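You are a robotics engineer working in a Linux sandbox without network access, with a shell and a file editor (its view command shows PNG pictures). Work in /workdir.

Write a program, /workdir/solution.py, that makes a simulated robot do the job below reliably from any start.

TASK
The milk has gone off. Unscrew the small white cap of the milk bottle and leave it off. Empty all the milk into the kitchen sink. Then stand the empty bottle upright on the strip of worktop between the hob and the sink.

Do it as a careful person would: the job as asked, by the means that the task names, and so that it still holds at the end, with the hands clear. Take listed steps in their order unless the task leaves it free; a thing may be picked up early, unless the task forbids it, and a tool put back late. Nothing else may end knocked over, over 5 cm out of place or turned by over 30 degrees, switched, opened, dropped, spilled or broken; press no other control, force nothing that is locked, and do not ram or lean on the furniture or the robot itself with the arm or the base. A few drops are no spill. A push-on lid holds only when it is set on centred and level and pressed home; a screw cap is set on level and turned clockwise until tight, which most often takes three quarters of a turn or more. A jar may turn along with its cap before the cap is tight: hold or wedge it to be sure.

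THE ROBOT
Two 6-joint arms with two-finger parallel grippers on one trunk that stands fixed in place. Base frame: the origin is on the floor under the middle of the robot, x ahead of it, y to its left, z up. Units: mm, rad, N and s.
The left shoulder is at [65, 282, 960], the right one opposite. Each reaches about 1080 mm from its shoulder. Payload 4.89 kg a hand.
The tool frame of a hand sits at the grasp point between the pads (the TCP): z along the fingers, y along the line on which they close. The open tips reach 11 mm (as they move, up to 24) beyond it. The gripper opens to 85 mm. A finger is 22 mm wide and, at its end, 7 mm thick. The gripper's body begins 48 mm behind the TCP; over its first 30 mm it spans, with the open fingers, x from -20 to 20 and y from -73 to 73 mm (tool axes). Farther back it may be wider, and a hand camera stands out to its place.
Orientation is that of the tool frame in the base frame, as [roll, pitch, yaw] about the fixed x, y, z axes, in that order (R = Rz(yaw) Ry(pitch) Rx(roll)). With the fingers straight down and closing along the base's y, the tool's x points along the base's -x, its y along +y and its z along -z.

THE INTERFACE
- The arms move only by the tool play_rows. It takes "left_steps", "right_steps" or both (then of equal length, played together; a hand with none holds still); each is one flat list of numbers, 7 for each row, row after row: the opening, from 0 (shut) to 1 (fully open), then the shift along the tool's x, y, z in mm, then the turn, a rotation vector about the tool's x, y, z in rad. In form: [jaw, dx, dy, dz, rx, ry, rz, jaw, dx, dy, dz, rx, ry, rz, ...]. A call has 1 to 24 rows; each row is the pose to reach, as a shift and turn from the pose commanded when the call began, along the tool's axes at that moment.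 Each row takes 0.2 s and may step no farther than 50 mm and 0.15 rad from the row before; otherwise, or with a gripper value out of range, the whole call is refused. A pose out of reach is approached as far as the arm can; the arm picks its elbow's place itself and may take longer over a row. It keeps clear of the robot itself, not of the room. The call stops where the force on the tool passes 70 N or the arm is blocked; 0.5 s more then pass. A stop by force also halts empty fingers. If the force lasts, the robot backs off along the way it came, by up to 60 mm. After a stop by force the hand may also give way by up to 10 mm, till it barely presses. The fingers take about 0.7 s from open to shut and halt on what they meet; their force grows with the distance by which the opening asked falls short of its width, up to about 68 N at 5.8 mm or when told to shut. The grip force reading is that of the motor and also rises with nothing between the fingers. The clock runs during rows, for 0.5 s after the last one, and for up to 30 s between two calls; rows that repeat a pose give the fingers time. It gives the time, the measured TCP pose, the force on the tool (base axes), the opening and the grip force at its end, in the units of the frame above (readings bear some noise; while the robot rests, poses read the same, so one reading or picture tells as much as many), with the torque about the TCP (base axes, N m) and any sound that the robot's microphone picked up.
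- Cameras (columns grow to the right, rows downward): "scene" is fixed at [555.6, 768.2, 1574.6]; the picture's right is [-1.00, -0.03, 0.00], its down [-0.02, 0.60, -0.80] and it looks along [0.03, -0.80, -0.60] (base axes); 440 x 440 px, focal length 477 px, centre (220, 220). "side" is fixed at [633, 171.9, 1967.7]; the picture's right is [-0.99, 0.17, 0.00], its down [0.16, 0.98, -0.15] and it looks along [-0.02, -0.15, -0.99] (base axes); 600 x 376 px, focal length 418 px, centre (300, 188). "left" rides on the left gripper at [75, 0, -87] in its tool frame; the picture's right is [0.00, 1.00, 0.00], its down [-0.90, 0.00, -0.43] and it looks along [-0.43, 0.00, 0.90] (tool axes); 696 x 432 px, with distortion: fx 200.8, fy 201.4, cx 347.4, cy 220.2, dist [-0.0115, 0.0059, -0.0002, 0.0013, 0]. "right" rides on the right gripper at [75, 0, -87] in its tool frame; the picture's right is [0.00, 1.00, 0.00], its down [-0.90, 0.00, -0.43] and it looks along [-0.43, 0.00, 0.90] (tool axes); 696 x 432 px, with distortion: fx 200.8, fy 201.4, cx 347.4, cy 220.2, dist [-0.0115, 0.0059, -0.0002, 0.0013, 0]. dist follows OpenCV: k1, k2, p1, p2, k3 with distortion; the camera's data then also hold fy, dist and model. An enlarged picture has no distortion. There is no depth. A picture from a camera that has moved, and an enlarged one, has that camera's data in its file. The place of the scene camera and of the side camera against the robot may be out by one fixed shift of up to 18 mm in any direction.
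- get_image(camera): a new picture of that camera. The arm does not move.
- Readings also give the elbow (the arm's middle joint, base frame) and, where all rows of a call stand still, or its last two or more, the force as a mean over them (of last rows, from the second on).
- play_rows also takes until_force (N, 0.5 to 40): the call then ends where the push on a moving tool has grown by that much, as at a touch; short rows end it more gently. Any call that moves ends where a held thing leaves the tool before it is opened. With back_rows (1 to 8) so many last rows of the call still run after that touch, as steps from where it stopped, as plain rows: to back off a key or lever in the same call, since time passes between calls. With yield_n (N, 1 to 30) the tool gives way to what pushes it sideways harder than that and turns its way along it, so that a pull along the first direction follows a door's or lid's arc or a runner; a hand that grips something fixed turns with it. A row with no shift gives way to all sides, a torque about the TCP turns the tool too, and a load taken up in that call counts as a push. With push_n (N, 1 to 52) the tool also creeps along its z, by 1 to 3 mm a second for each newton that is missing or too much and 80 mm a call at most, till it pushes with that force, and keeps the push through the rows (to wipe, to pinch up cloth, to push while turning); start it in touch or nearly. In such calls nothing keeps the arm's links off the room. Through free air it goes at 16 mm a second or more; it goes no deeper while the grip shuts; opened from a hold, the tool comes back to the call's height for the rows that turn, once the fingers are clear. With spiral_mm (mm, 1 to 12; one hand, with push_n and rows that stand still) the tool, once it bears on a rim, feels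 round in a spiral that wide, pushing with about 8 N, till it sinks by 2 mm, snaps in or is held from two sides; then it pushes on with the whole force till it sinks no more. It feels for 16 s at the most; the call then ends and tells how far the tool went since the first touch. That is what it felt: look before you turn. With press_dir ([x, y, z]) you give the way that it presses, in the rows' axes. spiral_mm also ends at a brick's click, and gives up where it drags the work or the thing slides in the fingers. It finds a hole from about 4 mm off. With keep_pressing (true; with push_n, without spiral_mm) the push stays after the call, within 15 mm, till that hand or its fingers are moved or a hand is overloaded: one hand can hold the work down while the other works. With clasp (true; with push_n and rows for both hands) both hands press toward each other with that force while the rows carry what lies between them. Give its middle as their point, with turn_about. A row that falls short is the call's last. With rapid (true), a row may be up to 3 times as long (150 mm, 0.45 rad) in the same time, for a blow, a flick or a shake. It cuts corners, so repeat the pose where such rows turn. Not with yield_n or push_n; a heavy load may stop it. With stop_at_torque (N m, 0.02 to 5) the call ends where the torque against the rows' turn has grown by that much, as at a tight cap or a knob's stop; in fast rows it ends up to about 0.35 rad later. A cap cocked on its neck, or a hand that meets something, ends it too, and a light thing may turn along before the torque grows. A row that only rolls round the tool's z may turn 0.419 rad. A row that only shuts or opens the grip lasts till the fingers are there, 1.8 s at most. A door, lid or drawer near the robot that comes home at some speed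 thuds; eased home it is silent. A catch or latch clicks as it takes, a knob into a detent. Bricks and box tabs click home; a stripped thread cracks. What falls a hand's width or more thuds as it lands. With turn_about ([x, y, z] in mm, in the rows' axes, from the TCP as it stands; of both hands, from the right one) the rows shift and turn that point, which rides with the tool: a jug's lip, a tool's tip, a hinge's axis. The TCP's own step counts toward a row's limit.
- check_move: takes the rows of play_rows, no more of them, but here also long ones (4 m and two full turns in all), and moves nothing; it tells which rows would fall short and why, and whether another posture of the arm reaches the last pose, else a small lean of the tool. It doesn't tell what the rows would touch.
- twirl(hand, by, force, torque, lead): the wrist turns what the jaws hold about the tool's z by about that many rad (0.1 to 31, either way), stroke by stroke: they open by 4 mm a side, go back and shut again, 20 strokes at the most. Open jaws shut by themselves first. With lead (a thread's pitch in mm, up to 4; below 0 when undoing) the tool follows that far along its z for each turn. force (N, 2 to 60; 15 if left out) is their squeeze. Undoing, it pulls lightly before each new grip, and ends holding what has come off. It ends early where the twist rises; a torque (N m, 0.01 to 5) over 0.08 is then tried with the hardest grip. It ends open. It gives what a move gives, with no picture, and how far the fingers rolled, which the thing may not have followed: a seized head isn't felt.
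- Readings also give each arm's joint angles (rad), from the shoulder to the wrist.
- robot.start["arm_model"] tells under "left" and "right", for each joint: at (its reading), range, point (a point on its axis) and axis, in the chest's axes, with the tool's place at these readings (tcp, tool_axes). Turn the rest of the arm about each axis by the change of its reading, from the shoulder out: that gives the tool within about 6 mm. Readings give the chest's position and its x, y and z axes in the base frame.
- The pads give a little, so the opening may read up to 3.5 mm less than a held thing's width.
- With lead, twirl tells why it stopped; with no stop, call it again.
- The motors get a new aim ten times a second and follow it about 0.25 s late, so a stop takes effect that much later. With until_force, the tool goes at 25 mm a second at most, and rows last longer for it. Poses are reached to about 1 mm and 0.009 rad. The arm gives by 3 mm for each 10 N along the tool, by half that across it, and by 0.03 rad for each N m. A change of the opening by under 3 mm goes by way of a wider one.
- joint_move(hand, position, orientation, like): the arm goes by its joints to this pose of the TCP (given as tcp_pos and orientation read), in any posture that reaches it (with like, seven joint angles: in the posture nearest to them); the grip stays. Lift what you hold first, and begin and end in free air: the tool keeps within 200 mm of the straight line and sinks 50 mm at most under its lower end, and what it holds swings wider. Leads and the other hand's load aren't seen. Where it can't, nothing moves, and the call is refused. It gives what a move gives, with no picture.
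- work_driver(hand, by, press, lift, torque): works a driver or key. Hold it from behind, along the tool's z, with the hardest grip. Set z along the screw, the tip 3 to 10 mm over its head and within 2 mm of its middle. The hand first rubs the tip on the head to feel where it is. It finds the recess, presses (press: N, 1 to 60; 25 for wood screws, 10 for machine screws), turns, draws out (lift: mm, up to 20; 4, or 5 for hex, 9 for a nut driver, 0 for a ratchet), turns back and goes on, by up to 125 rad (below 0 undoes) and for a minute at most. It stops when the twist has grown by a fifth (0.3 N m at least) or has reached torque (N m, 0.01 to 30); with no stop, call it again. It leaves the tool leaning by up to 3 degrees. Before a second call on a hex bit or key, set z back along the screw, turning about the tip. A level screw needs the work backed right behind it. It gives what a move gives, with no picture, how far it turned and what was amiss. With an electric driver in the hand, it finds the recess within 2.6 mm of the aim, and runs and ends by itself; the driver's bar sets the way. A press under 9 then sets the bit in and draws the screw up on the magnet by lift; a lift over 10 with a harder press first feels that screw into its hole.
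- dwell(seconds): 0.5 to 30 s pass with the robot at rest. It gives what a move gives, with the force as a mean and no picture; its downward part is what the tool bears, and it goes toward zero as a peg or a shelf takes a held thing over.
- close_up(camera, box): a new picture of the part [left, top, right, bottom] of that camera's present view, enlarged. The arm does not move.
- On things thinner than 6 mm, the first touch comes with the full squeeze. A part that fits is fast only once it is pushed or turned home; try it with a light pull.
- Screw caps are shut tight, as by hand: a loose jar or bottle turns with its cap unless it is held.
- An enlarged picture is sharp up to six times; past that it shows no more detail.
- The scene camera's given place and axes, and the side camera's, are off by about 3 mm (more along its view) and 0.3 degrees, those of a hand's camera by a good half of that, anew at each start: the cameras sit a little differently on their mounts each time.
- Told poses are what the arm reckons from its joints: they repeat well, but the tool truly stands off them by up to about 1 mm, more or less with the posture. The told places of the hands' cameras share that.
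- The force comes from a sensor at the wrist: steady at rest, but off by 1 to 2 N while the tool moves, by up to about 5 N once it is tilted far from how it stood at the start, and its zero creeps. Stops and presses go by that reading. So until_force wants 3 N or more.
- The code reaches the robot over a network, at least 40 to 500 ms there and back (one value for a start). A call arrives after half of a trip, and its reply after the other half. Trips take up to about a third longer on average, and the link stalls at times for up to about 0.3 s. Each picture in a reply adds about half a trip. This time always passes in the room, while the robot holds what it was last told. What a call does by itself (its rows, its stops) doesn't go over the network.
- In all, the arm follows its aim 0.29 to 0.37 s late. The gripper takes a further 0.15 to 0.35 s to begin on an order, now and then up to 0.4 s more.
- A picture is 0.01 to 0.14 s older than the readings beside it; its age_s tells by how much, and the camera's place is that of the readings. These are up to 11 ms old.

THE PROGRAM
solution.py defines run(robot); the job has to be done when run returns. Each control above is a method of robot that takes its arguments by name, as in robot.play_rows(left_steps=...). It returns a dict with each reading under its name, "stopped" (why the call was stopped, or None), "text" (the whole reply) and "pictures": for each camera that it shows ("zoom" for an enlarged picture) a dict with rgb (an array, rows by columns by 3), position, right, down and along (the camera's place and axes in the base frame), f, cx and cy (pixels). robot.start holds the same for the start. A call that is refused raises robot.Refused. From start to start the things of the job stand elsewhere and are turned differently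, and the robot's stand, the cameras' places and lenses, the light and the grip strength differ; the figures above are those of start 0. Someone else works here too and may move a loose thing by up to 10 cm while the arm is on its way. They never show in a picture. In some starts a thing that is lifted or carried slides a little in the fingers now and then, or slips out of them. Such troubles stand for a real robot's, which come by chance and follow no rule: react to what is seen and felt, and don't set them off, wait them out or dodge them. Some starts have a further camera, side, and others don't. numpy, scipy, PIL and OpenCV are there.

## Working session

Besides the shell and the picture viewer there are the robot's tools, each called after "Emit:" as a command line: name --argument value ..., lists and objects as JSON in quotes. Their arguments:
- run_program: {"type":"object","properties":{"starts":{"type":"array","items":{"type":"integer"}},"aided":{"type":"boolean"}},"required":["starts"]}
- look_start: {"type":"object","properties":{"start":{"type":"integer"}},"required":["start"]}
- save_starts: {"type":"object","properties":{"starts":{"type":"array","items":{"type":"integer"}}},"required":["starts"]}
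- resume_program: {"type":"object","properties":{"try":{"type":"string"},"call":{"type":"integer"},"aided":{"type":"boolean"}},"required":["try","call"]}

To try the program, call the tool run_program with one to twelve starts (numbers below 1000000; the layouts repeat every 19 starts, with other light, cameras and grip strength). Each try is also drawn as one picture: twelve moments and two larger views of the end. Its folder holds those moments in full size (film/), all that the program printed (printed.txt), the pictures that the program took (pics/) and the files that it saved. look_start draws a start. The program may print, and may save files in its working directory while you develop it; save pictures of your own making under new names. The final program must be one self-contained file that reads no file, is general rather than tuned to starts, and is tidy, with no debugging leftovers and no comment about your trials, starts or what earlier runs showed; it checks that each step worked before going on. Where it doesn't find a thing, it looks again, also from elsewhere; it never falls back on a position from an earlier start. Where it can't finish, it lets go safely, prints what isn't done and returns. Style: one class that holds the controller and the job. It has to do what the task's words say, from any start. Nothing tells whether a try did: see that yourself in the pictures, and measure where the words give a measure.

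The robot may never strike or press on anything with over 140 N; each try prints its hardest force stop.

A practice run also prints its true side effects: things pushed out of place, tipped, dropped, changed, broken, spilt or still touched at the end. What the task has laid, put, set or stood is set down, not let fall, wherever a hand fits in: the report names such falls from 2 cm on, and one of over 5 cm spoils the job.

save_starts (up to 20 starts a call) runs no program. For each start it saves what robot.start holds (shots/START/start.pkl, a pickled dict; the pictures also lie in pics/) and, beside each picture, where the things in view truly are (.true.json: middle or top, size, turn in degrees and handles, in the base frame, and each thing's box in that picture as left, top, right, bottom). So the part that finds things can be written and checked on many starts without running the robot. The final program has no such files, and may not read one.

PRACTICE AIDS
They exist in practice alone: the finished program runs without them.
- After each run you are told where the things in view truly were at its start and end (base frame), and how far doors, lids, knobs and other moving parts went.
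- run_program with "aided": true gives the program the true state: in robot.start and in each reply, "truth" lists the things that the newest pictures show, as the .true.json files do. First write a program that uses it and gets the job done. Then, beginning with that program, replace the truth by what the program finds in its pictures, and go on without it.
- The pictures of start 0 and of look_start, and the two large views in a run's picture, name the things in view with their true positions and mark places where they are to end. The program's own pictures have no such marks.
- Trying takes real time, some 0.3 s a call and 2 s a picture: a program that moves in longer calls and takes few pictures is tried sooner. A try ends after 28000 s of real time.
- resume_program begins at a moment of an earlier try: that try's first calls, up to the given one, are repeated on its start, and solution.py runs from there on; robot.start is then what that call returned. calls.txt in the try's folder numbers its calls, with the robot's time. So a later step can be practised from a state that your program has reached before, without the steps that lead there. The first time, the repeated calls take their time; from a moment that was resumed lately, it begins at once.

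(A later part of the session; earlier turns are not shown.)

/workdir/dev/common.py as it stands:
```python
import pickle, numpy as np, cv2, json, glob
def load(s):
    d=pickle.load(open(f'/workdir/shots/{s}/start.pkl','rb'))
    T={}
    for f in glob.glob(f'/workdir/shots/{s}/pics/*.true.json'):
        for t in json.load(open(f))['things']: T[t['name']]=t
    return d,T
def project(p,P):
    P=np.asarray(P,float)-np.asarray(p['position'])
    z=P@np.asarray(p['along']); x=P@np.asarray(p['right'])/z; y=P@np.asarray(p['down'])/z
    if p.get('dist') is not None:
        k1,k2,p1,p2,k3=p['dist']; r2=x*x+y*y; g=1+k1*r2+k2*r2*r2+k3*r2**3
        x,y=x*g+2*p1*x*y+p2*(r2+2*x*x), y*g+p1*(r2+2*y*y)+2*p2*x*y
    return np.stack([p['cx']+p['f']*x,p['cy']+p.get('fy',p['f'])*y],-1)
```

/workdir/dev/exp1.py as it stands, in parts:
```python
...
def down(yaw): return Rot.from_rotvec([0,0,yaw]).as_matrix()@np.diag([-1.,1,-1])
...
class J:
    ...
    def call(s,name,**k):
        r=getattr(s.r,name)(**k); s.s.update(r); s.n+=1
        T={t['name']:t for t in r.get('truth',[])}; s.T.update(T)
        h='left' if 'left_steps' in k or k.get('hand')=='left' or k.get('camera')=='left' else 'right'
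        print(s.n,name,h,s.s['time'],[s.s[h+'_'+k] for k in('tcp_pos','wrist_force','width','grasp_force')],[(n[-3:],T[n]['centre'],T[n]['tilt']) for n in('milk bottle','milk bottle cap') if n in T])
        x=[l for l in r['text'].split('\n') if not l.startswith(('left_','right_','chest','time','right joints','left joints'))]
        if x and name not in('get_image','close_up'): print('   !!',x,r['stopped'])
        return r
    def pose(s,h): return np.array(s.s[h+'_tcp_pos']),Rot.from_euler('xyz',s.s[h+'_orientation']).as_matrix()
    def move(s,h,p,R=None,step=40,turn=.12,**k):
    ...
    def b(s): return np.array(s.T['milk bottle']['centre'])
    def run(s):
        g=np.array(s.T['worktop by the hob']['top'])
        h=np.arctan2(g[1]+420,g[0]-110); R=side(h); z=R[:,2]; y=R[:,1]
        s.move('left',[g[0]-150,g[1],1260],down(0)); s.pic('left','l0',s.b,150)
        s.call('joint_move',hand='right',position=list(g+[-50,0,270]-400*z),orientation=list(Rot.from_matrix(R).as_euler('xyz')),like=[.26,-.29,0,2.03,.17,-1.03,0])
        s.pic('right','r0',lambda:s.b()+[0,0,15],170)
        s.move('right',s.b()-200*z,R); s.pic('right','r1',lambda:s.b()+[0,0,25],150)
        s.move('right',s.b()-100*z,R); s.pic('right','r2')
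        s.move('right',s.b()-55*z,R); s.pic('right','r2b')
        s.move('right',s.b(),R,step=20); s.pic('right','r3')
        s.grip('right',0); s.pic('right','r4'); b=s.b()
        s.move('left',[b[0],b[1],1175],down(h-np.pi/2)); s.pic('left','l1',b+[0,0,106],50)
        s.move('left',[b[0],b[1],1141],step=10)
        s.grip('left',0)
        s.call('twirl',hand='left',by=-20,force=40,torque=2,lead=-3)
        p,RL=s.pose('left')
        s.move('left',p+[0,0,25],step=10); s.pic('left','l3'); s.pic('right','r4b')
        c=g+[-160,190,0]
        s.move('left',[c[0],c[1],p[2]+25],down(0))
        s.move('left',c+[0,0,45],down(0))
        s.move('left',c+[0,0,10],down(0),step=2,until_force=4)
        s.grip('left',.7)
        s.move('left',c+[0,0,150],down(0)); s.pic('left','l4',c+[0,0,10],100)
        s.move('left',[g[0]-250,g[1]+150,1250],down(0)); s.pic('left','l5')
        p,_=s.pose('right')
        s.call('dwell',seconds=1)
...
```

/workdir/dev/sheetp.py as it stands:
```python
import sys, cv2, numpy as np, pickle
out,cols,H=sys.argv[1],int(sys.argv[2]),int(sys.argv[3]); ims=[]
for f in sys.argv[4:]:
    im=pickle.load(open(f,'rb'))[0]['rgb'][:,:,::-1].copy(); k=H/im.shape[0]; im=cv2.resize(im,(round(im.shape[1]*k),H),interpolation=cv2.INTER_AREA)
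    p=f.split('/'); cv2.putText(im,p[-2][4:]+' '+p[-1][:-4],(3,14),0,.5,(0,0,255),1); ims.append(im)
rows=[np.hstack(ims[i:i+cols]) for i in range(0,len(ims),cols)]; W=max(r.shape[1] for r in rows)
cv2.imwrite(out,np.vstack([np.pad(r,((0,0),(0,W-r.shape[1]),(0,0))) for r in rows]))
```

View /workdir/dev/a.png

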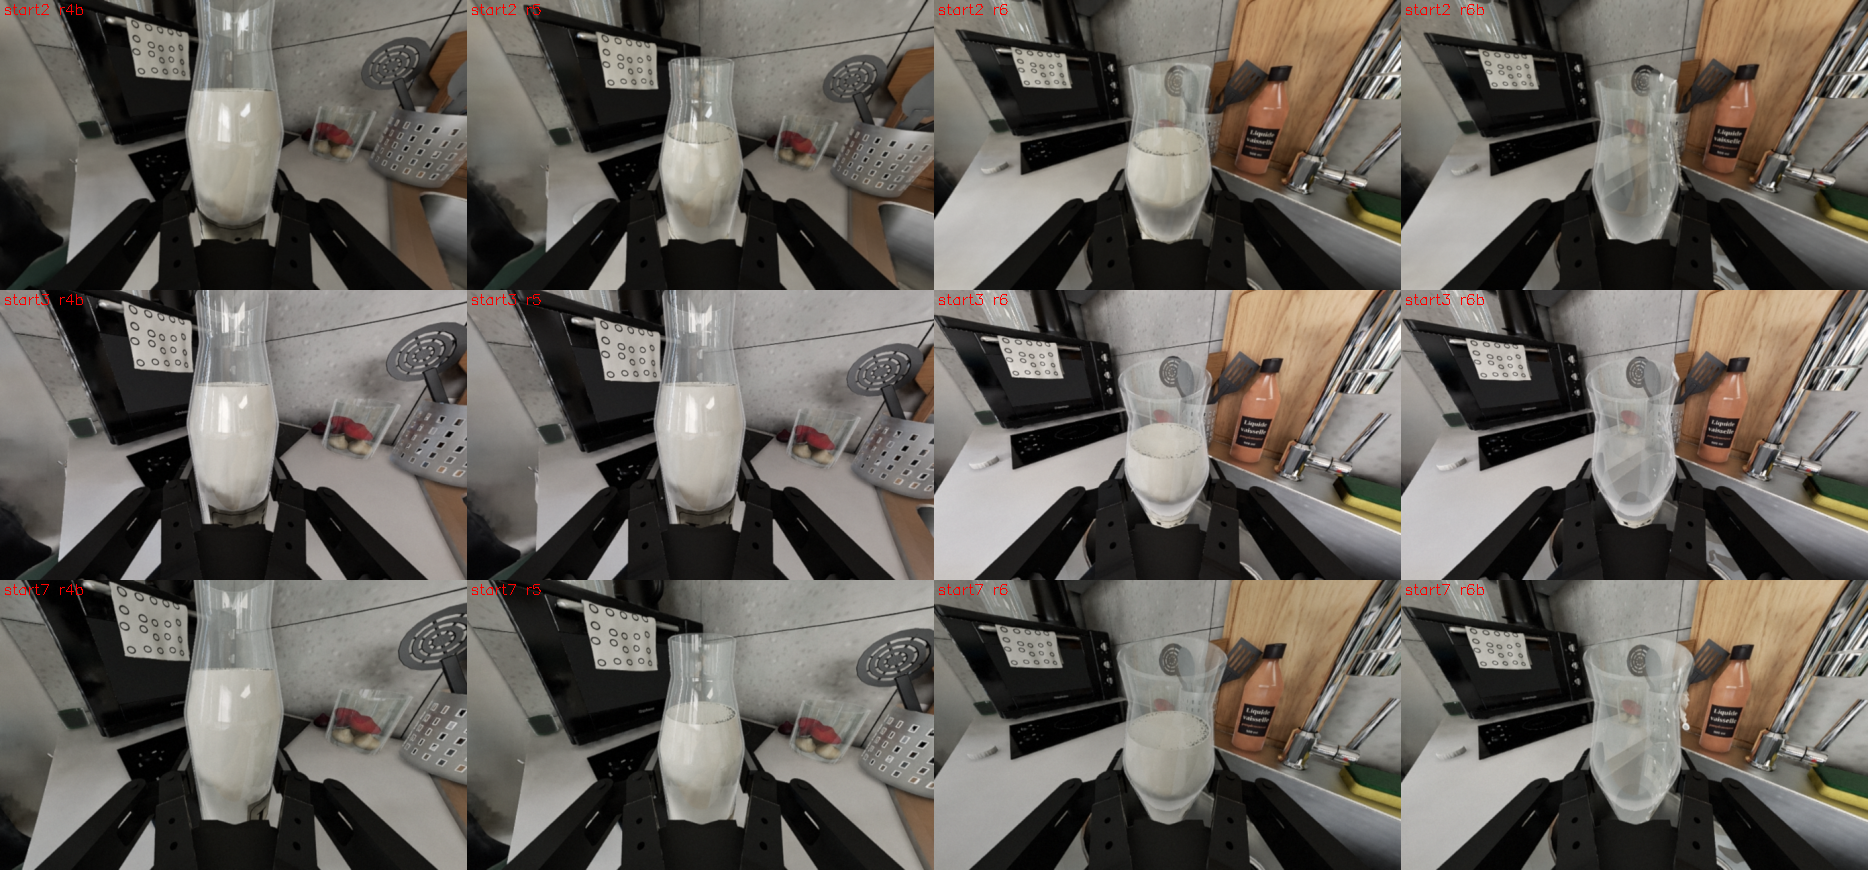

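```bash
cd /workdir && python3 dev/sheetp.py dev/a.png 4 300 runs/006_start{1,7,15,16}/l0.pkl runs/006_start{1,7,15,16}/r0.pkl runs/006_start{1,7,15,16}/r1.pkl runs/006_start{1,7,15,16}/s9_z.pkl; python3 - <<'E'
import sys; sys.path.insert(0,'/workdir/dev')
from common import *
print({(load(s)[0]['pictures'][c]['f'],load(s)[0]['pictures'][c]['cx']) for s in range(39) for c in('left','right')})
E
```

```text
{(200.8, 347.4)}
```

View /workdir/dev/a.png

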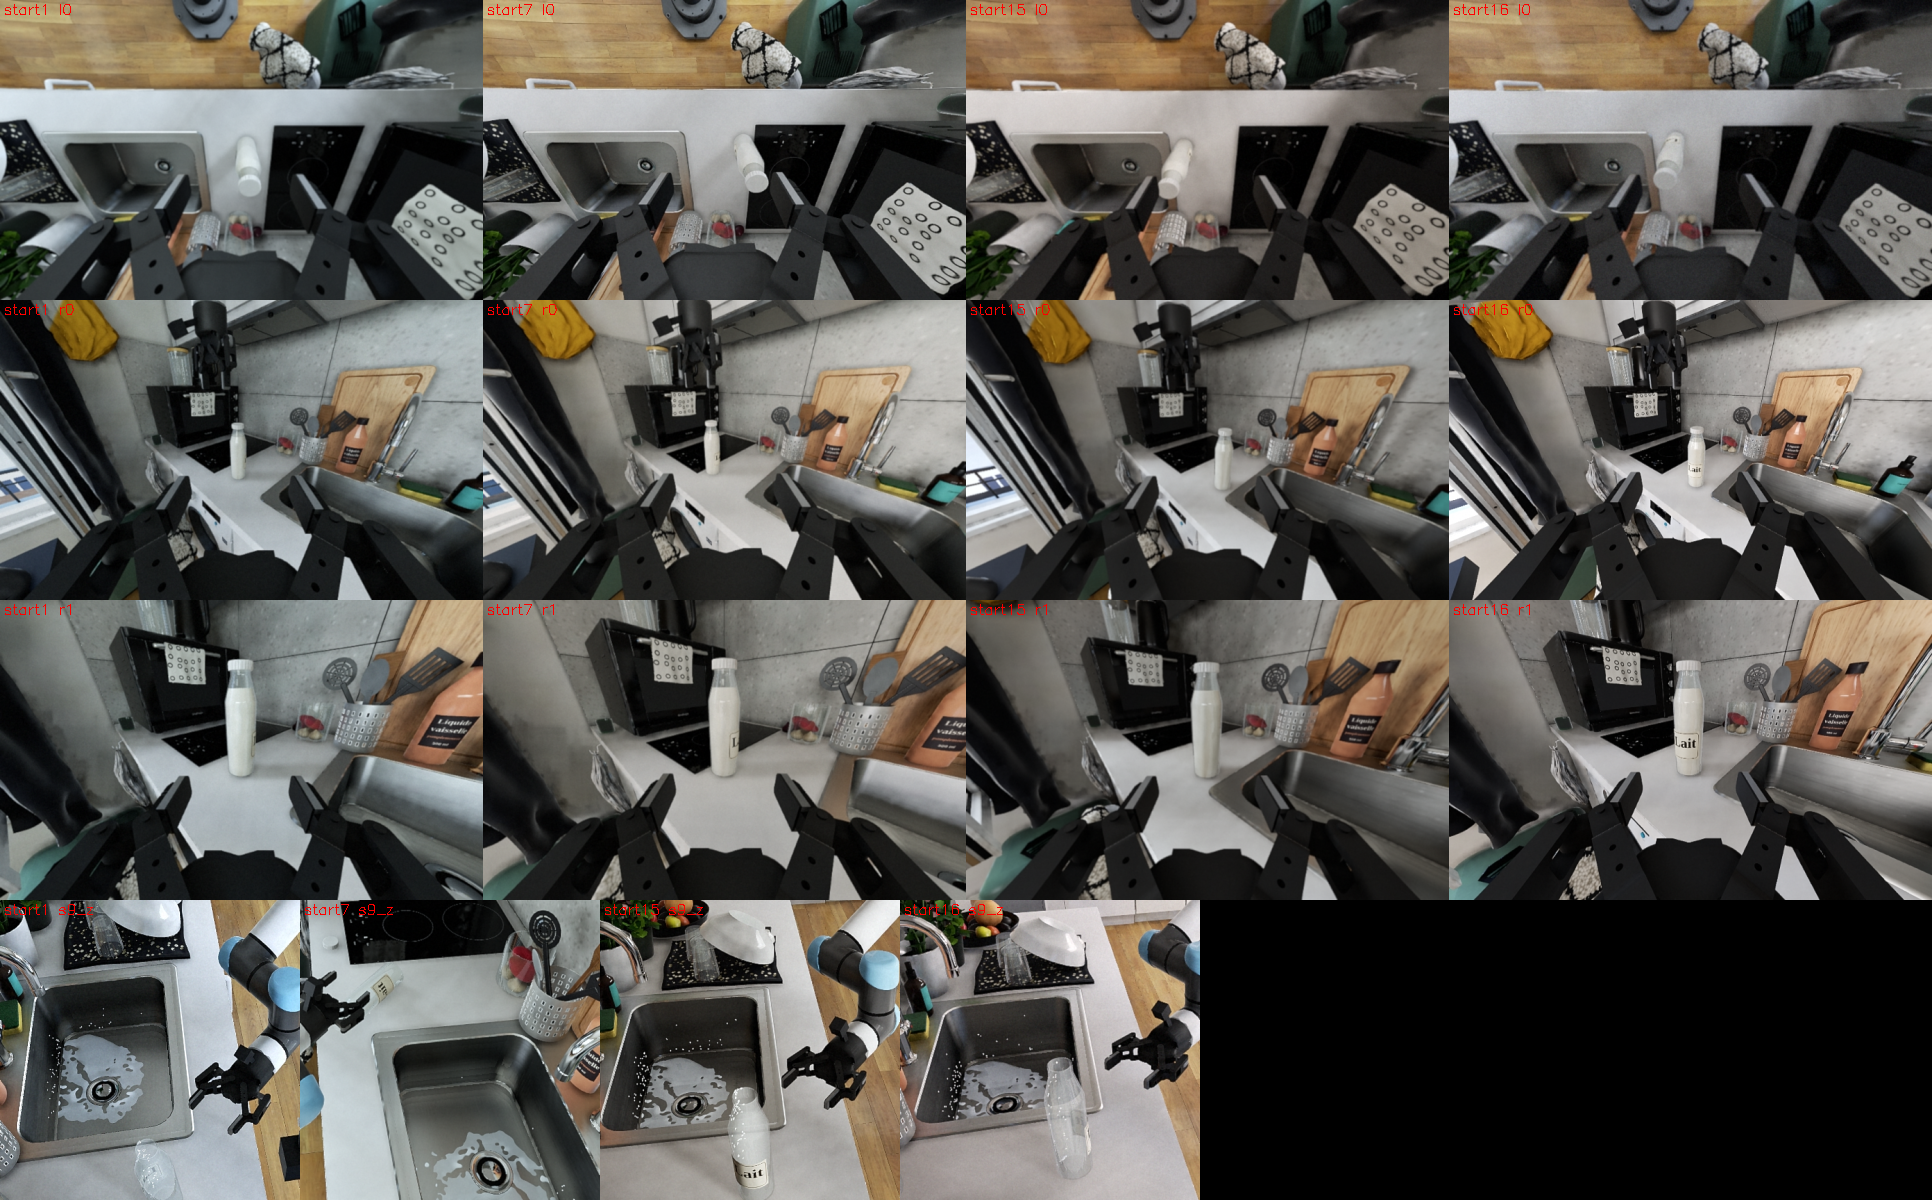

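```bash
cd /workdir/dev && cat > vis.py <<'E'
import itertools
import cv2
import numpy as np
from scipy.ndimage import map_coordinates

UP = np.array([0.0, 0.0, 1.0])
HOB_SIZE, HOB_HEIGHT = (490.0, 290.0), 5.0
BOWL_SIZE, RIM_WIDTH = (331.0, 458.0), 38.0
BODY_RADIUS, NECK_RADIUS, CAP_RADIUS = 31.0, 18.0, 21.7
SHOULDER_AT, NECK_AT, MOUTH_AT = 155.0, 201.0, 220.0
CAP_HEIGHT, CAP_TOP = 14.0, 223.0

def unit(v):
    return v / np.maximum(np.linalg.norm(v, axis=-1, keepdims=True), 1e-9)

def level(angle):
    """The horizontal unit vector at this angle from the base's x axis."""
    return np.stack([np.cos(angle), np.sin(angle), np.zeros_like(angle, dtype=float)], -1)

def make_view(picture, on_hand):
    """A picture with its brightness scaled so that white things are near 1."""
    grey = picture["rgb"].astype(np.float32).mean(axis=2)
    grey = cv2.GaussianBlur(grey, (0, 0), 0.7)
    return dict(picture, grey=grey / max(np.percentile(grey, 97), 1.0), on_hand=on_hand)

def project(view, points):
    """Columns and rows of points, and which of them the picture shows."""
    rays = points - view["position"]
    depth = rays @ view["along"]
    x = rays @ view["right"] / np.maximum(depth, 1.0)
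    y = rays @ view["down"] / np.maximum(depth, 1.0)
    seen = (depth > 1.0) & (x * x + y * y < 5.0)
    if view["on_hand"]:
        seen &= y < np.interp(np.abs(x), [0.31, 0.33, 0.48, 0.70, 1.10, 1.75], [0.62, 0.12, 0.12, 0.36, 0.42, 0.85])
    if view.get("dist") is not None:
        k1, k2, p1, p2, k3 = view["dist"]
        r2 = x * x + y * y
        gain = 1 + r2 * (k1 + r2 * (k2 + r2 * k3))
        x, y = (x * gain + 2 * p1 * x * y + p2 * (r2 + 2 * x * x),
                y * gain + 2 * p2 * x * y + p1 * (r2 + 2 * y * y))
    column = view["cx"] + view["f"] * x
    row = view["cy"] + view.get("fy", view["f"]) * y
    height, width = view["grey"].shape
    seen &= (column > 1) & (column < width - 1) & (row > 1) & (row < height - 1)
    return column, row, seen

def brightness(view, points):
    column, row, seen = project(view, points)
    values = map_coordinates(view["grey"], [np.where(seen, row, 1) - 0.5, np.where(seen, column, 1) - 0.5], order=1)
    return np.where(seen, values, np.nan)

def edge_strength(view, points, normals, gap):
    """How much brighter it is just inside an outline than just outside, from -1 to 1; 0 where hidden."""
    pixel = np.linalg.norm(points - view["position"], axis=-1, keepdims=True) / view["f"]
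    reach = normals * np.maximum(gap, 0.8 * pixel)
    step = np.nan_to_num(brightness(view, points - reach) - brightness(view, points + reach))
    return step / (np.abs(step) + 0.08)

def best_fit(score, guess, span, step, gap, halvings, keep=6):
    """Coarse-to-fine grid search for the parameters that score highest."""
    step = np.array(step, float)
    counts = np.ceil(np.array(span) / step).astype(int)
    grid = np.array(list(itertools.product(*[range(-n, n + 1) for n in counts])))
    near = np.array(list(itertools.product(*[range(-2, 3) if n else [0] for n in counts])))
    trials = guess + grid * step
    for _ in range(halvings + 1):
        scores = np.concatenate([score(part, gap) for part in np.array_split(trials, len(trials) // 2000 + 1)])
        best = trials[np.argsort(-scores)[:keep]]
        step, gap = step / 2, gap / 2
        trials = np.unique((best[:, None] + near * step).reshape(-1, len(step)).round(6), axis=0)
    return best[0], scores.max()

def rectangle_score(views, size, trials, gap):
    """Evidence for a dark level rectangle; trials are rows of x, y, z, yaw."""
    along = np.linspace(-0.42, 0.42, 9)
    normals = np.repeat([[1, 0], [-1, 0], [0, 1], [0, -1]], len(along), axis=0)
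    points = (normals / 2 + np.tile(along, 4)[:, None] * normals[:, ::-1]) * size
    axes = np.stack([level(trials[:, 3]), level(trials[:, 3] + np.pi / 2)], 1)
    points, normals = trials[:, None, :3] + points @ axes, normals @ axes
    return -np.mean([edge_strength(view, points, normals, gap).mean(1) for view in views], axis=0)

def bottle_score(view, feet, axes, gap, capped):
    """Evidence for the bottle's silhouette with its foot at feet, upright along axes."""
    top, top_radius = (CAP_TOP, CAP_RADIUS) if capped else (MOUTH_AT, NECK_RADIUS)
    heights = np.r_[np.arange(15, 110, 12), np.arange(110, top - 1, 4.0)]
    radii = np.interp(heights, [SHOULDER_AT, NECK_AT], [BODY_RADIUS, NECK_RADIUS])
    slopes = np.where((heights > SHOULDER_AT) & (heights < NECK_AT), (NECK_RADIUS - BODY_RADIUS) / (NECK_AT - SHOULDER_AT), 0)
    radii[heights > CAP_TOP - CAP_HEIGHT] = top_radius
    feet, axes = feet[:, None], np.broadcast_to(axes, feet.shape)[:, None]
    eye = view["position"] - feet
    eye_height = np.sum(eye * axes, -1, keepdims=True)
    eye_distance = np.linalg.norm(eye - eye_height * axes, axis=-1, keepdims=True)
    toward = unit(eye - eye_height * axes)
    across = np.cross(axes, toward)
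    heights, radii, slopes = heights[:, None], radii[:, None], slopes[:, None]
    cos = np.clip((radii + slopes * (eye_height - heights)) / eye_distance, -1, 1)
    strengths = []
    for side in (-1, 1):
        outward = cos * toward + side * np.sqrt(1 - cos ** 2) * across
        strengths.append(edge_strength(view, feet + heights * axes + radii * outward, outward, gap))
    arc = np.linspace(-1, 1, 10)[:, None]
    outward = np.sin(arc) * across + np.cos(arc) * toward * np.sign(top - eye_height)
    strengths.append(edge_strength(view, feet + top * axes + top_radius * outward, axes + outward * .7, gap))
    strengths = np.concatenate(strengths, 1)
    return np.maximum(strengths, -0.3 * strengths).mean(1)
E
cat > t_kit.py <<'E'
from common import load
from vis import *
import time,pickle,os,sys
np.set_printoptions(precision=2,suppress=True,linewidth=200)
for s in range(0,39):
    d,T=load(s); g=np.array(T['worktop by the hob']['top']); t=time.time()
    V=[make_view(p,c in('left','right')) for c,p in d['pictures'].items() if c!='side']
    h,sh=best_fit(lambda t,gap:rectangle_score(V,HOB_SIZE,t,gap),[900,400,915,0],[300,500,40,.2],[25,25,40,.1],24,3)
    k,sk=best_fit(lambda t,gap:rectangle_score(V,BOWL_SIZE,t,gap),[h[0],h[1]-700,h[2]-3,h[3]],[150,300,0,0],[12,12,1,1],12,2)
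    o=''
    f=f'/workdir/runs/006_start{s}/'
    if os.path.exists(f):
        V=[make_view(pickle.load(open(f+n+'.pkl','rb'))[0],True) for n in('l0','r0')]+[v for v in V if v['on_hand']]
        h2,s2=best_fit(lambda t,gap:rectangle_score(V,HOB_SIZE,t,gap),h,[40,40,30,.04],[10,10,10,.02],12,3,keep=2)
        k2,s3=best_fit(lambda t,gap:rectangle_score(V,BOWL_SIZE,t,gap),[h[0],h[1]-700,h2[2]-3,h2[3]],[150,300,0,0],[12,12,1,1],12,3)
        o=f'{h2-[*g,0]} {s2:.2f} {k2[:2]-g[:2]} {s3:.2f}'
    print(s,(h-[*g,0]),'%.2f'%sh,(k[:2]-g[:2]).round(),'%.2f'%sk,'%.1fs'%(time.time()-t),o)
E
python3 t_kit.py
```

```text
0 [135.62 250.     0.     0.01] 0.28 [ 115. -396.] 0.31 0.5s 
1 [126.25 243.75  10.     0.01] 0.23 [  72. -354.] 0.26 0.7s [133.75 250.     0.     0.  ] 0.41 [  79.75 -354.25] 0.26
2 [138.75 253.12  -5.     0.  ] 0.40 [ 121. -393.] 0.21 0.6s [135.   251.88  -2.5    0.  ] 0.40 [  81.75 -395.88] 0.21
3 [135.62 256.25  -5.     0.03] 0.34 [ 115. -393.] 0.29 0.7s [129.38 248.75  -1.25   0.01] 0.42 [  75.62 -394.25] 0.30
4 [138.75 253.12   0.     0.  ] 0.39 [  79. -396.] 0.24 0.7s [132.5  245.62   1.25   0.  ] 0.44 [  77.25 -394.38] 0.25
5 [135.62 250.   -10.    -0.01] 0.41 [ 109. -399.] 0.25 0.7s [130.62 251.25  -1.25   0.  ] 0.42 [  74.12 -391.5 ] 0.28
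6 [135.62 246.88  -5.     0.  ] 0.34 [ 118. -399.] 0.34 0.6s [133.12 245.62   0.     0.01] 0.48 [  80.12 -394.62] 0.25
7 [123.12 243.75  20.     0.01] 0.32 [  99. -396.] 0.22 0.7s [130.62 241.25   1.25   0.01] 0.45 [  79.62 -397.75] 0.28
8 [141.88 253.12  -5.    -0.01] 0.41 [  82. -393.] 0.21 0.7s [134.38 248.12   1.25  -0.  ] 0.40 [  77.38 -355.38] 0.22
9 [138.75 256.25 -10.     0.03] 0.24 [ 121. -393.] 0.27 0.7s [135.  247.5  -2.5   0. ] 0.41 [  77.25 -395.75] 0.22
10 [135.62 246.88   0.    -0.01] 0.48 [  79. -357.] 0.25 0.7s [131.88 246.88   1.25  -0.01] 0.49 [  75.62 -354.12] 0.25
11 [123.12 240.62  10.     0.01] 0.21 [  72. -396.] 0.24 0.5s 
12 [138.75 246.88  -5.    -0.01] 0.42 [ 118. -354.] 0.27 0.5s 
13 [113.75 246.88   0.    -0.01] 0.36 [  78. -393.] 0.21 0.5s 
14 [126.25 240.62   5.     0.  ] 0.25 [  69. -399.] 0.29 0.5s 
15 [135.62 250.    -5.    -0.01] 0.25 [  85. -393.] 0.29 0.6s [136.88 251.25  -6.25   0.  ] 0.42 [  86.12 -394.5 ] 0.24
16 [ 157.5  -271.88    0.     -0.01] 0.18 [  44. -921.] 0.13 0.6s [ 157.5  -268.12   -1.25    0.01] 0.21 [  48.   -905.88] 0.14
17 [116.88 218.75  20.     0.  ] 0.33 [  69. -358.] 0.23 0.4s 
18 [129.38 250.     5.     0.01] 0.35 [ 111. -390.] 0.25 0.4s 
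19 [132.5 250.    5.    0. ] 0.26 [  76. -351.] 0.26 0.4s 
20 [129.38 243.75   0.    -0.01] 0.34 [ 105. -354.] 0.29 0.5s 
21 [135.62 246.88  -5.     0.01] 0.25 [ 115. -360.] 0.26 0.4s 
22 [129.38 250.     0.     0.03] 0.29 [  69. -354.] 0.24 0.4s 
23 [116.88 250.    15.     0.03] 0.24 [  63. -351.] 0.22 0.5s 
24 [126.25 240.62   5.     0.  ] 0.27 [  72. -402.] 0.26 0.4s 
25 [129.38 246.88   0.     0.  ] 0.35 [  78. -393.] 0.35 0.5s 
26 [132.5  250.     0.     0.01] 0.43 [  78. -390.] 0.19 0.4s 
27 [138.75 256.25   5.     0.01] 0.27 [  82. -396.] 0.19 0.5s 
28 [138.75 246.88  -5.     0.  ] 0.26 [ 115. -396.] 0.29 0.4s 
29 [145.   275.   -10.    -0.01] 0.33 [ 121. -380.] 0.26 0.5s 
30 [129.38 246.88   5.     0.  ] 0.25 [  81. -390.] 0.25 0.5s 
31 [132.5  246.88  -5.    -0.01] 0.46 [  82. -399.] 0.19 0.5s 
32 [132.5  253.12   0.    -0.01] 0.27 [  76. -351.] 0.27 0.5s 
33 [135.62 243.75   0.    -0.01] 0.29 [  79. -357.] 0.32 0.5s 
34 [129.38 246.88   0.     0.  ] 0.46 [  78. -396.] 0.24 0.5s 
35 [126.25 246.88   5.    -0.01] 0.24 [  72. -393.] 0.20 0.5s 
36 [132.5  256.25   0.     0.  ] 0.34 [  76. -381.] 0.28 0.5s 
37 [126.25 250.    15.     0.01] 0.33 [ 102. -348.] 0.22 0.5s 
38 [135.62 243.75  -5.     0.  ] 0.44 [ 115. -399.] 0.30 0.5s 
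```

```bash
cd /workdir/dev && cat > ortho2.py <<'E'
from common import *
ims=[]
for n in ('l0','r0'):
  acc=[]
  for s in (1,2,3,4,5,6,7,8,9,10,15,16):
    p,T,_=pickle.load(open(f'/workdir/runs/006_start{s}/{n}.pkl','rb')); g=np.array(T['worktop by the hob']['top'])
    ys=np.arange(500,-750,-1.); xs=np.arange(450,-250,-1.)
    Y,X=np.meshgrid(ys,xs); P=np.stack([X,Y,0*X],-1)+g
    uv=project(p,P).astype(np.float32)
    acc.append(cv2.remap(p['rgb'][:,:,::-1].copy(),uv[...,0]-.5,uv[...,1]-.5,cv2.INTER_CUBIC))
  im=np.mean(acc,0); G=im.mean(2)
  def pk(v,c):
      d=np.gradient(v); from scipy.signal import find_peaks
      return [(int(c[i]),round(d[i],1)) for i in find_peaks(abs(d),height=2,distance=8)[0]]
  print(n,'y at x=100',[(a,float(b)) for a,b in pk(G[330:370].mean(0),ys)]); print(' x at y=180',[(a,float(b)) for a,b in pk(G[:,300:340].mean(1),xs)]); print(' x at y=-450',[(a,float(b)) for a,b in pk(G[:,930:970].mean(1),xs)])
  im=im.astype(np.uint8)
  for y in range(-700,501,100): im[::8,500-y]=(0,255,255); cv2.putText(im,str(y),(500-y,695),0,.5,(0,0,255))
  for x in range(-200,451,100): im[450-x,::8]=(0,255,255); cv2.putText(im,str(x),(0,450-x),0,.5,(0,0,255))
  ims.append(im)
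cv2.imwrite('/workdir/dev/a.png',cv2.resize(np.hstack(ims),None,fx=.7,fy=.7,interpolation=cv2.INTER_AREA))
E
python3 ortho2.py
```

```text
l0 y at x=100 [(461, 5.9), (392, -9.7), (267, 2.5), (256, 3.9), (247, 3.5), (226, -3.5), (218, -3.5), (164, 2.3), (104, 14.1), (-126, -8.8), (-163, -3.7), (-187, -5.0), (-198, -2.4), (-212, 3.1), (-223, 4.2), (-255, -2.8), (-436, -3.1), (-616, 5.9), (-660, 5.7), (-681, -13.5), (-704, 2.7)]
 x at y=180 [(407, 2.9), (379, -6.6), (-50, 4.4), (-59, -3.8), (-85, 4.5), (-94, -2.8), (-111, 19.2), (-217, -16.3), (-238, -2.8)]
 x at y=-450 [(291, 2.1), (278, 6.8), (262, -6.1), (-53, 12.5), (-88, 9.2), (-97, -2.4), (-215, -11.9), (-230, 9.0), (-240, -11.2)]
r0 y at x=100 [(477, 3.0), (393, -4.1), (104, 4.8), (-125, -8.8), (-146, -2.1)]
 x at y=180 [(379, -3.8), (9, -2.1), (-48, 2.1), (-57, -2.3), (-84, 2.7), (-92, -2.9), (-113, 18.9), (-194, -3.7)]
 x at y=-450 [(430, -5.1), (273, 7.0)]
```

View /workdir/dev/a.png

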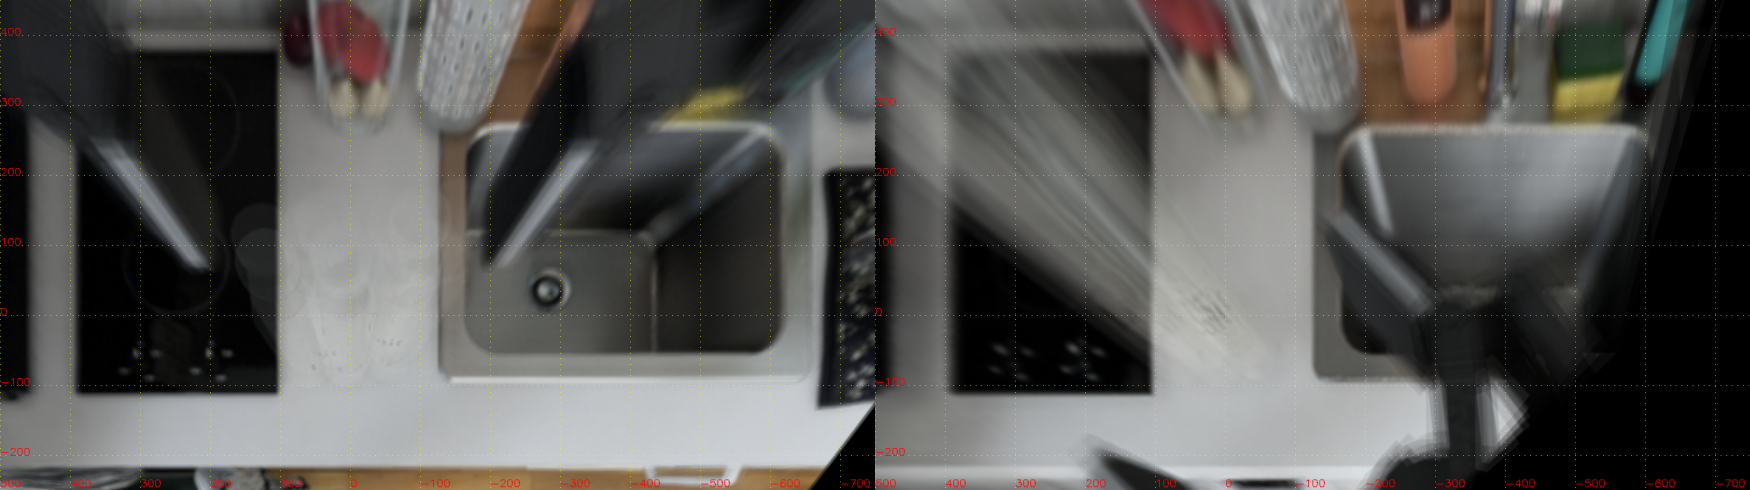

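```bash
cd /workdir/dev && cat > t_bot.py <<'E'
from vis import *
from scipy.spatial.transform import Rotation as Rot
import time,pickle,os,sys
np.set_printoptions(precision=1,suppress=True,linewidth=200)
S=(1,2,3,4,5,6,7,8,9,10,15,16)
for n in ('l0','r0','r1','r2','r2b','r3','r7'):
    out=[];t0=time.time()
    for s in S:
        p,T,st=pickle.load(open(f'/workdir/runs/006_start{s}/{n}.pkl','rb')); v=make_view(p,True)
        b=np.array(T['milk bottle']['centre'])-[0,0,110]; R=Rot.from_euler('xyz',st['right_orientation']).as_matrix()
        f,sc=best_fit(lambda t,gap:bottle_score(v,t,UP,gap,n!='r7'),b+[13,-17,0],[130,130,0],[5,5,4],5,0)
        f,sc=best_fit(lambda t,gap:bottle_score(v,t,UP,gap,n!='r7'),f,[16,16,8],[2,2,2],2,2)
        e=(f-b)@R
        out.append('%.0f,%.0f,%.0f:%.2f'%(*e,sc))
    print(n,' '.join(out),'%.1fs'%((time.time()-t0)/12))
for n in ('r4','r4b','r5','r6','p1','r6b','r6c'):
    out=[];t0=time.time()
    for s in S:
        p,T,st=pickle.load(open(f'/workdir/runs/006_start{s}/{n}.pkl','rb')); v=make_view(p,True)
        c=np.array(T['milk bottle']['centre']); R=Rot.from_euler('xyz',st['right_orientation']).as_matrix(); P=np.array(st['right_tcp_pos'])
        def ax(t): return np.cos(t[:,3:4])*R[:,0]+np.sin(t[:,3:4])*R[:,2]
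        def ft(t): return P+t[:,1:2]*R[:,1]+t[:,2:3]*R[:,2]-t[:,:1]*ax(t)
        f,sc=best_fit(lambda t,gap:bottle_score(v,ft(t),ax(t),gap,n=='r4'),[120,0,0,0],[45,2,12,.5],[4,2,4,.06],2,2)
        e=(ft(f[None])[0]+110*ax(f[None])[0]-c)@R
        out.append('%.0f,%.0f,%.0f,%.0f/%d:%.2f'%(*e,np.degrees(f[3]),T['milk bottle']['tilt'],sc))
    print(n,' '.join(out),'%.1fs'%((time.time()-t0)/12))
E
python3 t_bot.py
```

```text
l0 -8,1,7:0.42 -4,0,-1:0.49 1,1,2:0.62 -7,-2,8:0.37 -1,2,2:0.48 -10,-3,10:0.55 -0,-2,2:0.60 117,28,0:0.42 -5,-3,6:0.49 -3,1,3:0.49 -12,-2,11:0.46 -6,1,6:0.42 0.1s
r0 -2,-2,9:0.75 1,-0,1:0.78 -1,-1,4:0.82 -7,0,23:0.71 -0,-1,6:0.76 2,0,-5:0.69 1,1,1:0.82 -7,-0,31:0.69 -6,-2,18:0.70 -0,2,1:0.78 -8,3,19:0.62 -1,-3,4:0.70 0.1s
r1 1,-2,2:0.71 1,-0,1:0.76 -1,0,5:0.76 -1,0,5:0.71 2,-1,2:0.73 1,-0,0:0.73 2,0,-3:0.75 2,-0,4:0.64 -2,-2,5:0.73 -1,2,3:0.77 -2,0,5:0.67 0,-2,4:0.71 0.1s
r2 0,-2,-1:0.68 1,-0,-0:0.72 -1,-0,4:0.74 -0,-0,6:0.67 1,-1,3:0.70 1,-0,-0:0.72 2,1,-1:0.73 1,-0,-0:0.62 -1,-2,9:0.71 -2,1,0:0.73 -1,0,3:0.63 1,-2,5:0.68 0.1s
r2b -0,-2,-2:0.65 0,0,-1:0.70 -2,-0,1:0.71 -2,-1,2:0.64 2,-1,4:0.65 1,-1,0:0.69 1,0,-2:0.71 1,-0,1:0.56 -3,-2,6:0.68 -1,1,1:0.71 -2,1,4:0.60 1,-1,5:0.63 0.1s
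r3 -11,-41,110:0.36 3,0,0:0.51 0,0,4:0.58 -4,-38,138:0.33 -5,-10,29:0.41 -1,-13,37:0.40 -5,-10,24:0.43 -11,-39,109:0.33 -3,-10,33:0.39 2,1,3:0.54 -5,-11,36:0.34 -3,-9,27:0.39 0.1s
r7 1,-2,0:0.65 1,-0,2:0.69 11,-126,38:0.38 -1,-1,2:0.70 2,-2,2:0.65 2,-1,1:0.75 1,-162,20:0.29 1,-0,4:0.56 -3,-2,5:0.73 0,1,3:0.72 -2,-0,-0:0.71 -0,-2,2:0.67 0.1s
r4 2,-1,0,-1/0:0.51 2,0,0,-2/0:0.53 -0,-0,3,0/0:0.57 0,-2,4,-2/0:0.55 3,-0,3,-1/0:0.54 4,-1,2,-1/0:0.52 4,-1,-1,-2/0:0.51 2,-1,1,-1/0:0.47 -1,-2,5,0/0:0.56 1,0,1,1/0:0.57 -1,-0,-0,0/0:0.52 2,-1,5,-1/0:0.58 0.3s
r4b 2,-1,0,-1/0:0.53 -27,0,20,-34/0:0.52 -0,-1,3,0/0:0.58 1,-2,4,-2/0:0.57 3,-1,3,-1/0:0.55 4,-1,2,-1/0:0.55 3,-1,-2,-1/0:0.53 2,-1,3,-3/0:0.50 -4,-2,4,-1/0:0.52 2,0,2,1/0:0.59 -0,-0,-1,1/0:0.54 2,-1,5,-1/0:0.58 0.3s
r5 -0,-0,0,2/0:0.51 0,-0,1,-3/0:0.63 -0,-0,4,0/0:0.57 1,-1,4,-2/0:0.54 3,-0,3,-1/0:0.55 3,-1,-0,0/0:0.53 2,-0,0,-3/0:0.57 2,-1,3,-3/0:0.46 -3,-2,4,0/0:0.58 1,0,3,0/0:0.58 -1,-1,-1,1/0:0.53 2,-1,5,0/0:0.55 0.3s
r6 0,-1,1,-5/0:0.44 0,0,2,-15/13:0.59 0,-1,3,-25/24:0.68 -0,-1,3,0/0:0.54 5,-0,3,0/0:0.53 4,-1,1,0/0:0.54 1,1,-1,-25/23:0.58 4,-0,1,-1/0:0.47 -3,-2,4,-1/0:0.60 0,0,2,0/0:0.58 -1,-1,-2,1/0:0.50 3,-1,5,0/0:0.54 0.3s
p1 2,-0,-1,0/137:0.45 2,2,3,-20/136:0.56 2,-0,2,-24/131:0.57 0,-2,2,-1/138:0.51 4,-1,3,-1/138:0.50 3,0,-0,0/137:0.51 4,3,-1,-26/133:0.45 3,-1,1,-2/137:0.45 -1,-0,5,-2/137:0.57 2,0,3,0/137:0.54 0,1,-1,0/137:0.46 1,0,4,0/137:0.57 0.3s
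r6b 2,-1,1,-2/0:0.47 0,0,-1,-13/13:0.58 -2,0,3,-24/24:0.69 1,-1,2,1/0:0.54 4,-1,2,-1/1:0.53 4,-1,0,1/0:0.54 2,1,-2,-24/24:0.58 2,-0,1,-2/0:0.47 -3,-2,4,-1/0:0.59 1,1,3,1/0:0.57 -1,-1,-0,0/0:0.51 3,-1,6,-2/0:0.54 0.3s
r6c 2,-2,0,0/0:0.50 0,-0,1,-14/13:0.58 -0,-0,4,-27/24:0.60 -0,-1,3,0/0:0.55 3,-1,3,-2/0:0.52 3,-0,1,0/0:0.55 2,-0,-0,-26/24:0.50 2,-1,1,-2/0:0.46 -2,-2,6,-2/1:0.62 1,1,2,1/0:0.59 -2,-1,-0,0/0:0.55 1,-1,4,-1/0:0.56 0.3s
```

```bash
cd /workdir && for d in runs/006_*; do echo -n "$d "; grep -E '^(1|14) ' $d/printed.txt | sed -E "s/.*'tle', (\[[^]]*\]).*/\1/" | uniq | wc -l; done | tr '\n' ' '; python3 - <<'E'
s=open('/workdir/dev/exp1.py').read()
i=s.index("    def run(s):")
s=s[:i]+'''    def run(s):
        s.jaw['right']=0; b=np.array([677,290,1020.]); h=.75; R=side(h)
        for rows in ([1,-50,0,0,0,0,0],[1,-50,0,0,0,0,0,1,-400,0,0,0,0,0]):
            r=s.r.check_move(left_steps=rows); print({k:v for k,v in r.items() if k!='truth'})
        q=b+4*R[:,2]+3*R[:,1]
        s.move('left',[q[0],q[1],1175],down(h-np.pi/2))
        s.move('left',[q[0],q[1],1137],step=10)
        s.jaw['left']=0
        s.call('play_rows',left_steps=[0,0,0,0,0,0,0]*10,yield_n=2); print(s.s['right_wrist_force'],s.s['left_orientation'])
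        s.call('twirl',hand='left',by=-20,force=40,torque=2,lead=-3); print(s.s['right_wrist_force'],s.s['left_orientation'])
        p,RL=s.pose('left')
        s.move('left',p+[0,0,25],step=5,until_force=6)
        s.move('left',p+[-150,100,60])
        p,RR=s.pose('right')
        s.move('right',p+[0,0,8],step=5)
        s.move('right',p+[0,-100,-3],step=5,until_force=4)
def run(robot): J(robot).run()
'''
open('/workdir/solution.py','w').write(s)
E
sed -n 14,19p runs/004_start0/calls.txt
```

```text
runs/006_start1 1 runs/006_start10 1 runs/006_start15 1 runs/006_start16 1 runs/006_start2 1 runs/006_start3 1 runs/006_start4 1 runs/006_start5 1 runs/006_start6 1 runs/006_start7 1 runs/006_start8 1 runs/006_start9 1 14 11.9 s close_up
15 13.7 s play_rows
16 13.8 s get_image
17 16.4 s play_rows
18 16.5 s get_image
19 18.0 s play_rows
```

Emit:
resume_program --try "004_start0" --call 18 --aided true

```text
start 0: the program ran to its end; ended at 59 s after 10 calls; force stops 0; side effects: milk bottle is still touched; milk bottle/cap is still touched; picture: runs/007_start0/film.png
truly, at the start (base frame, mm): milk bottle middle [677.0, 290.0, 1020.0], turned -26.0 degrees; sink bowl middle [837.0, -140.0, 752.0], turned -90.0 degrees; worktop by the hob top [730.0, 250.0, 910.0], turned -90.0 degrees; milk bottle cap middle [677.0, 290.0, 1126.0], turned -26.0 degrees
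truly, at the end (base frame, mm): milk bottle middle [678.0, 204.0, 1020.0], turned -26.0 degrees; sink bowl middle [837.0, -140.0, 752.0], turned -90.0 degrees; worktop by the hob top [730.0, 250.0, 910.0], turned -90.0 degrees; milk bottle cap middle [528.0, 389.0, 1194.0], turned -5.0 degrees; back hob knob middle [660.0, 445.0, 920.0], turned to 240.0 degrees (shut 240.0, open 0.0); serving spoon middle [999.0, 105.0, 1031.0], turned -90.0 degrees; skimmer middle [1026.0, 137.0, 1038.0], turned -69.0 degrees; front hob knob middle [660.0, 545.0, 920.0], turned to 240.0 degrees (shut 240.0, open 0.0); garlic bulb middle [1017.0, 216.0, 934.0], turned -90.0 degrees; oven cloth middle [771.0, 642.0, 1165.0], its own corners [[690.0, 641.0, 1111.0], [835.0, 636.0, 1103.0], [845.0, 650.0, 1118.0], [706.0, 643.0, 1108.0]], 12% lying open; garlic bulb middle [1017.0, 258.0, 934.0], turned -89.0 degrees; garlic jar middle [1035.0, 240.0, 972.0], turned -90.0 degrees; onion net middle [1040.0, 248.0, 967.0]; utensil holder middle [1038.0, 105.0, 980.0], turned -90.0 degrees; program dial middle [544.0, 467.0, 762.0], turned to 0.0 degrees (shut 0.0, open 315.0); garlic bulb middle [1059.0, 234.0, 934.0], turned -90.0 degrees
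truly, parts that move: back hob knob turns from 240 (shut) to 0 (open) degrees: 240 at the start, 240 to 240 on the way, 240 at the end; program dial turns from 0 (shut) to 315 (open) degrees: 0 at the start, 0 to 0 on the way, 0 at the end; front hob knob turns from 240 (shut) to 0 (open) degrees: 240 at the start, 240 to 240 on the way, 240 at the end; oven door turns from 0 (shut) to 88 (open) degrees: -0 at the start, -0 to -0 on the way, -0 at the end
{'stopped': None, 'text': 'every row is in reach', 'every row is in reach': '', 'pictures': {}}
{'stopped': None, 'text': 'left hand would fall short: row 2 (row 2: joint 3 at its end (1 is at the shoulder); short by 282.0 mm and 0.0 rad; no clear posture reaches the last pose from here)', 'left hand would fall short': 'row 2 (row 2: joint 3 at its end (1 is at the shoulder); short by 282.0 mm and 0.0 rad; no clear posture reaches the last pose from here)', 'pictures': {}}
1 play_rows left 19.0 [[681.5, 290.7, 1174.5], [-0.2, -0.3, 0.2], 85.3, 0.1] [('tle', [677.0, 290.0, 1020.0], 0), ('cap', [677.0, 290.0, 1126.0], 0)]
2 play_rows left 20.6 [[681.5, 289.8, 1137.0], [0.0, 0.3, 0.2], 85.3, 0.0] [('tle', [677.0, 290.0, 1020.0], 0), ('cap', [677.0, 290.0, 1126.0], 0)]
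3 play_rows left 24.2 [[680.2, 288.9, 1137.9], [-0.9, -1.9, 0.2], 42.4, 66.8] [('tle', [678.0, 291.0, 1020.0], 0), ('cap', [678.0, 291.0, 1127.0], 0)]
[2.0, 0.0, -0.1] [-3.134, -0.004, 2.319]
4 twirl left 49.7 [[677.0, 289.8, 1146.3], [0.1, 0.2, 0.3], 42.4, 66.1] [('tle', [677.0, 290.0, 1020.0], 0), ('cap', [677.0, 289.0, 1135.0], 0)]
   !! ['fingers rolled: -6.632', 'strokes: 3', 'stopped: it has come off its thread and is still held'] it has come off its thread and is still held
[-0.3, -2.5, -0.4] [-3.141, -0.004, -0.477]
5 play_rows left 51.5 [[676.9, 290.0, 1171.4], [-0.3, 0.2, -0.3], 42.4, 65.8] [('tle', [677.0, 290.0, 1020.0], 0), ('cap', [677.0, 289.0, 1160.0], 0)]
6 play_rows left 53.3 [[526.9, 389.4, 1205.4], [0.5, -0.1, 0.7], 42.4, 65.8] [('tle', [677.0, 290.0, 1020.0], 0), ('cap', [528.0, 389.0, 1194.0], 0)]
7 play_rows right 54.6 [[677.6, 289.5, 1027.6], [0.1, -2.3, -7.3], 59.1, 65.8] [('tle', [678.0, 290.0, 1028.0], 0), ('cap', [528.0, 389.0, 1194.0], 0)]
8 play_rows right 59.3 [[678.2, 203.5, 1020.0], [0.0, -4.4, -1.4], 59.1, 65.9] [('tle', [678.0, 204.0, 1020.0], 0), ('cap', [528.0, 388.0, 1194.0], 0)]
   !! ["stopped in row 20 (right hand): the force on the tool changed by as much as was asked; the commanded pose now lies on the row's line, as far along as the tool got"] stopped in row 20 (right hand): the force on the tool changed by as much as was asked; the commanded pose now lies on the row's line, as far along as the tool got
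```

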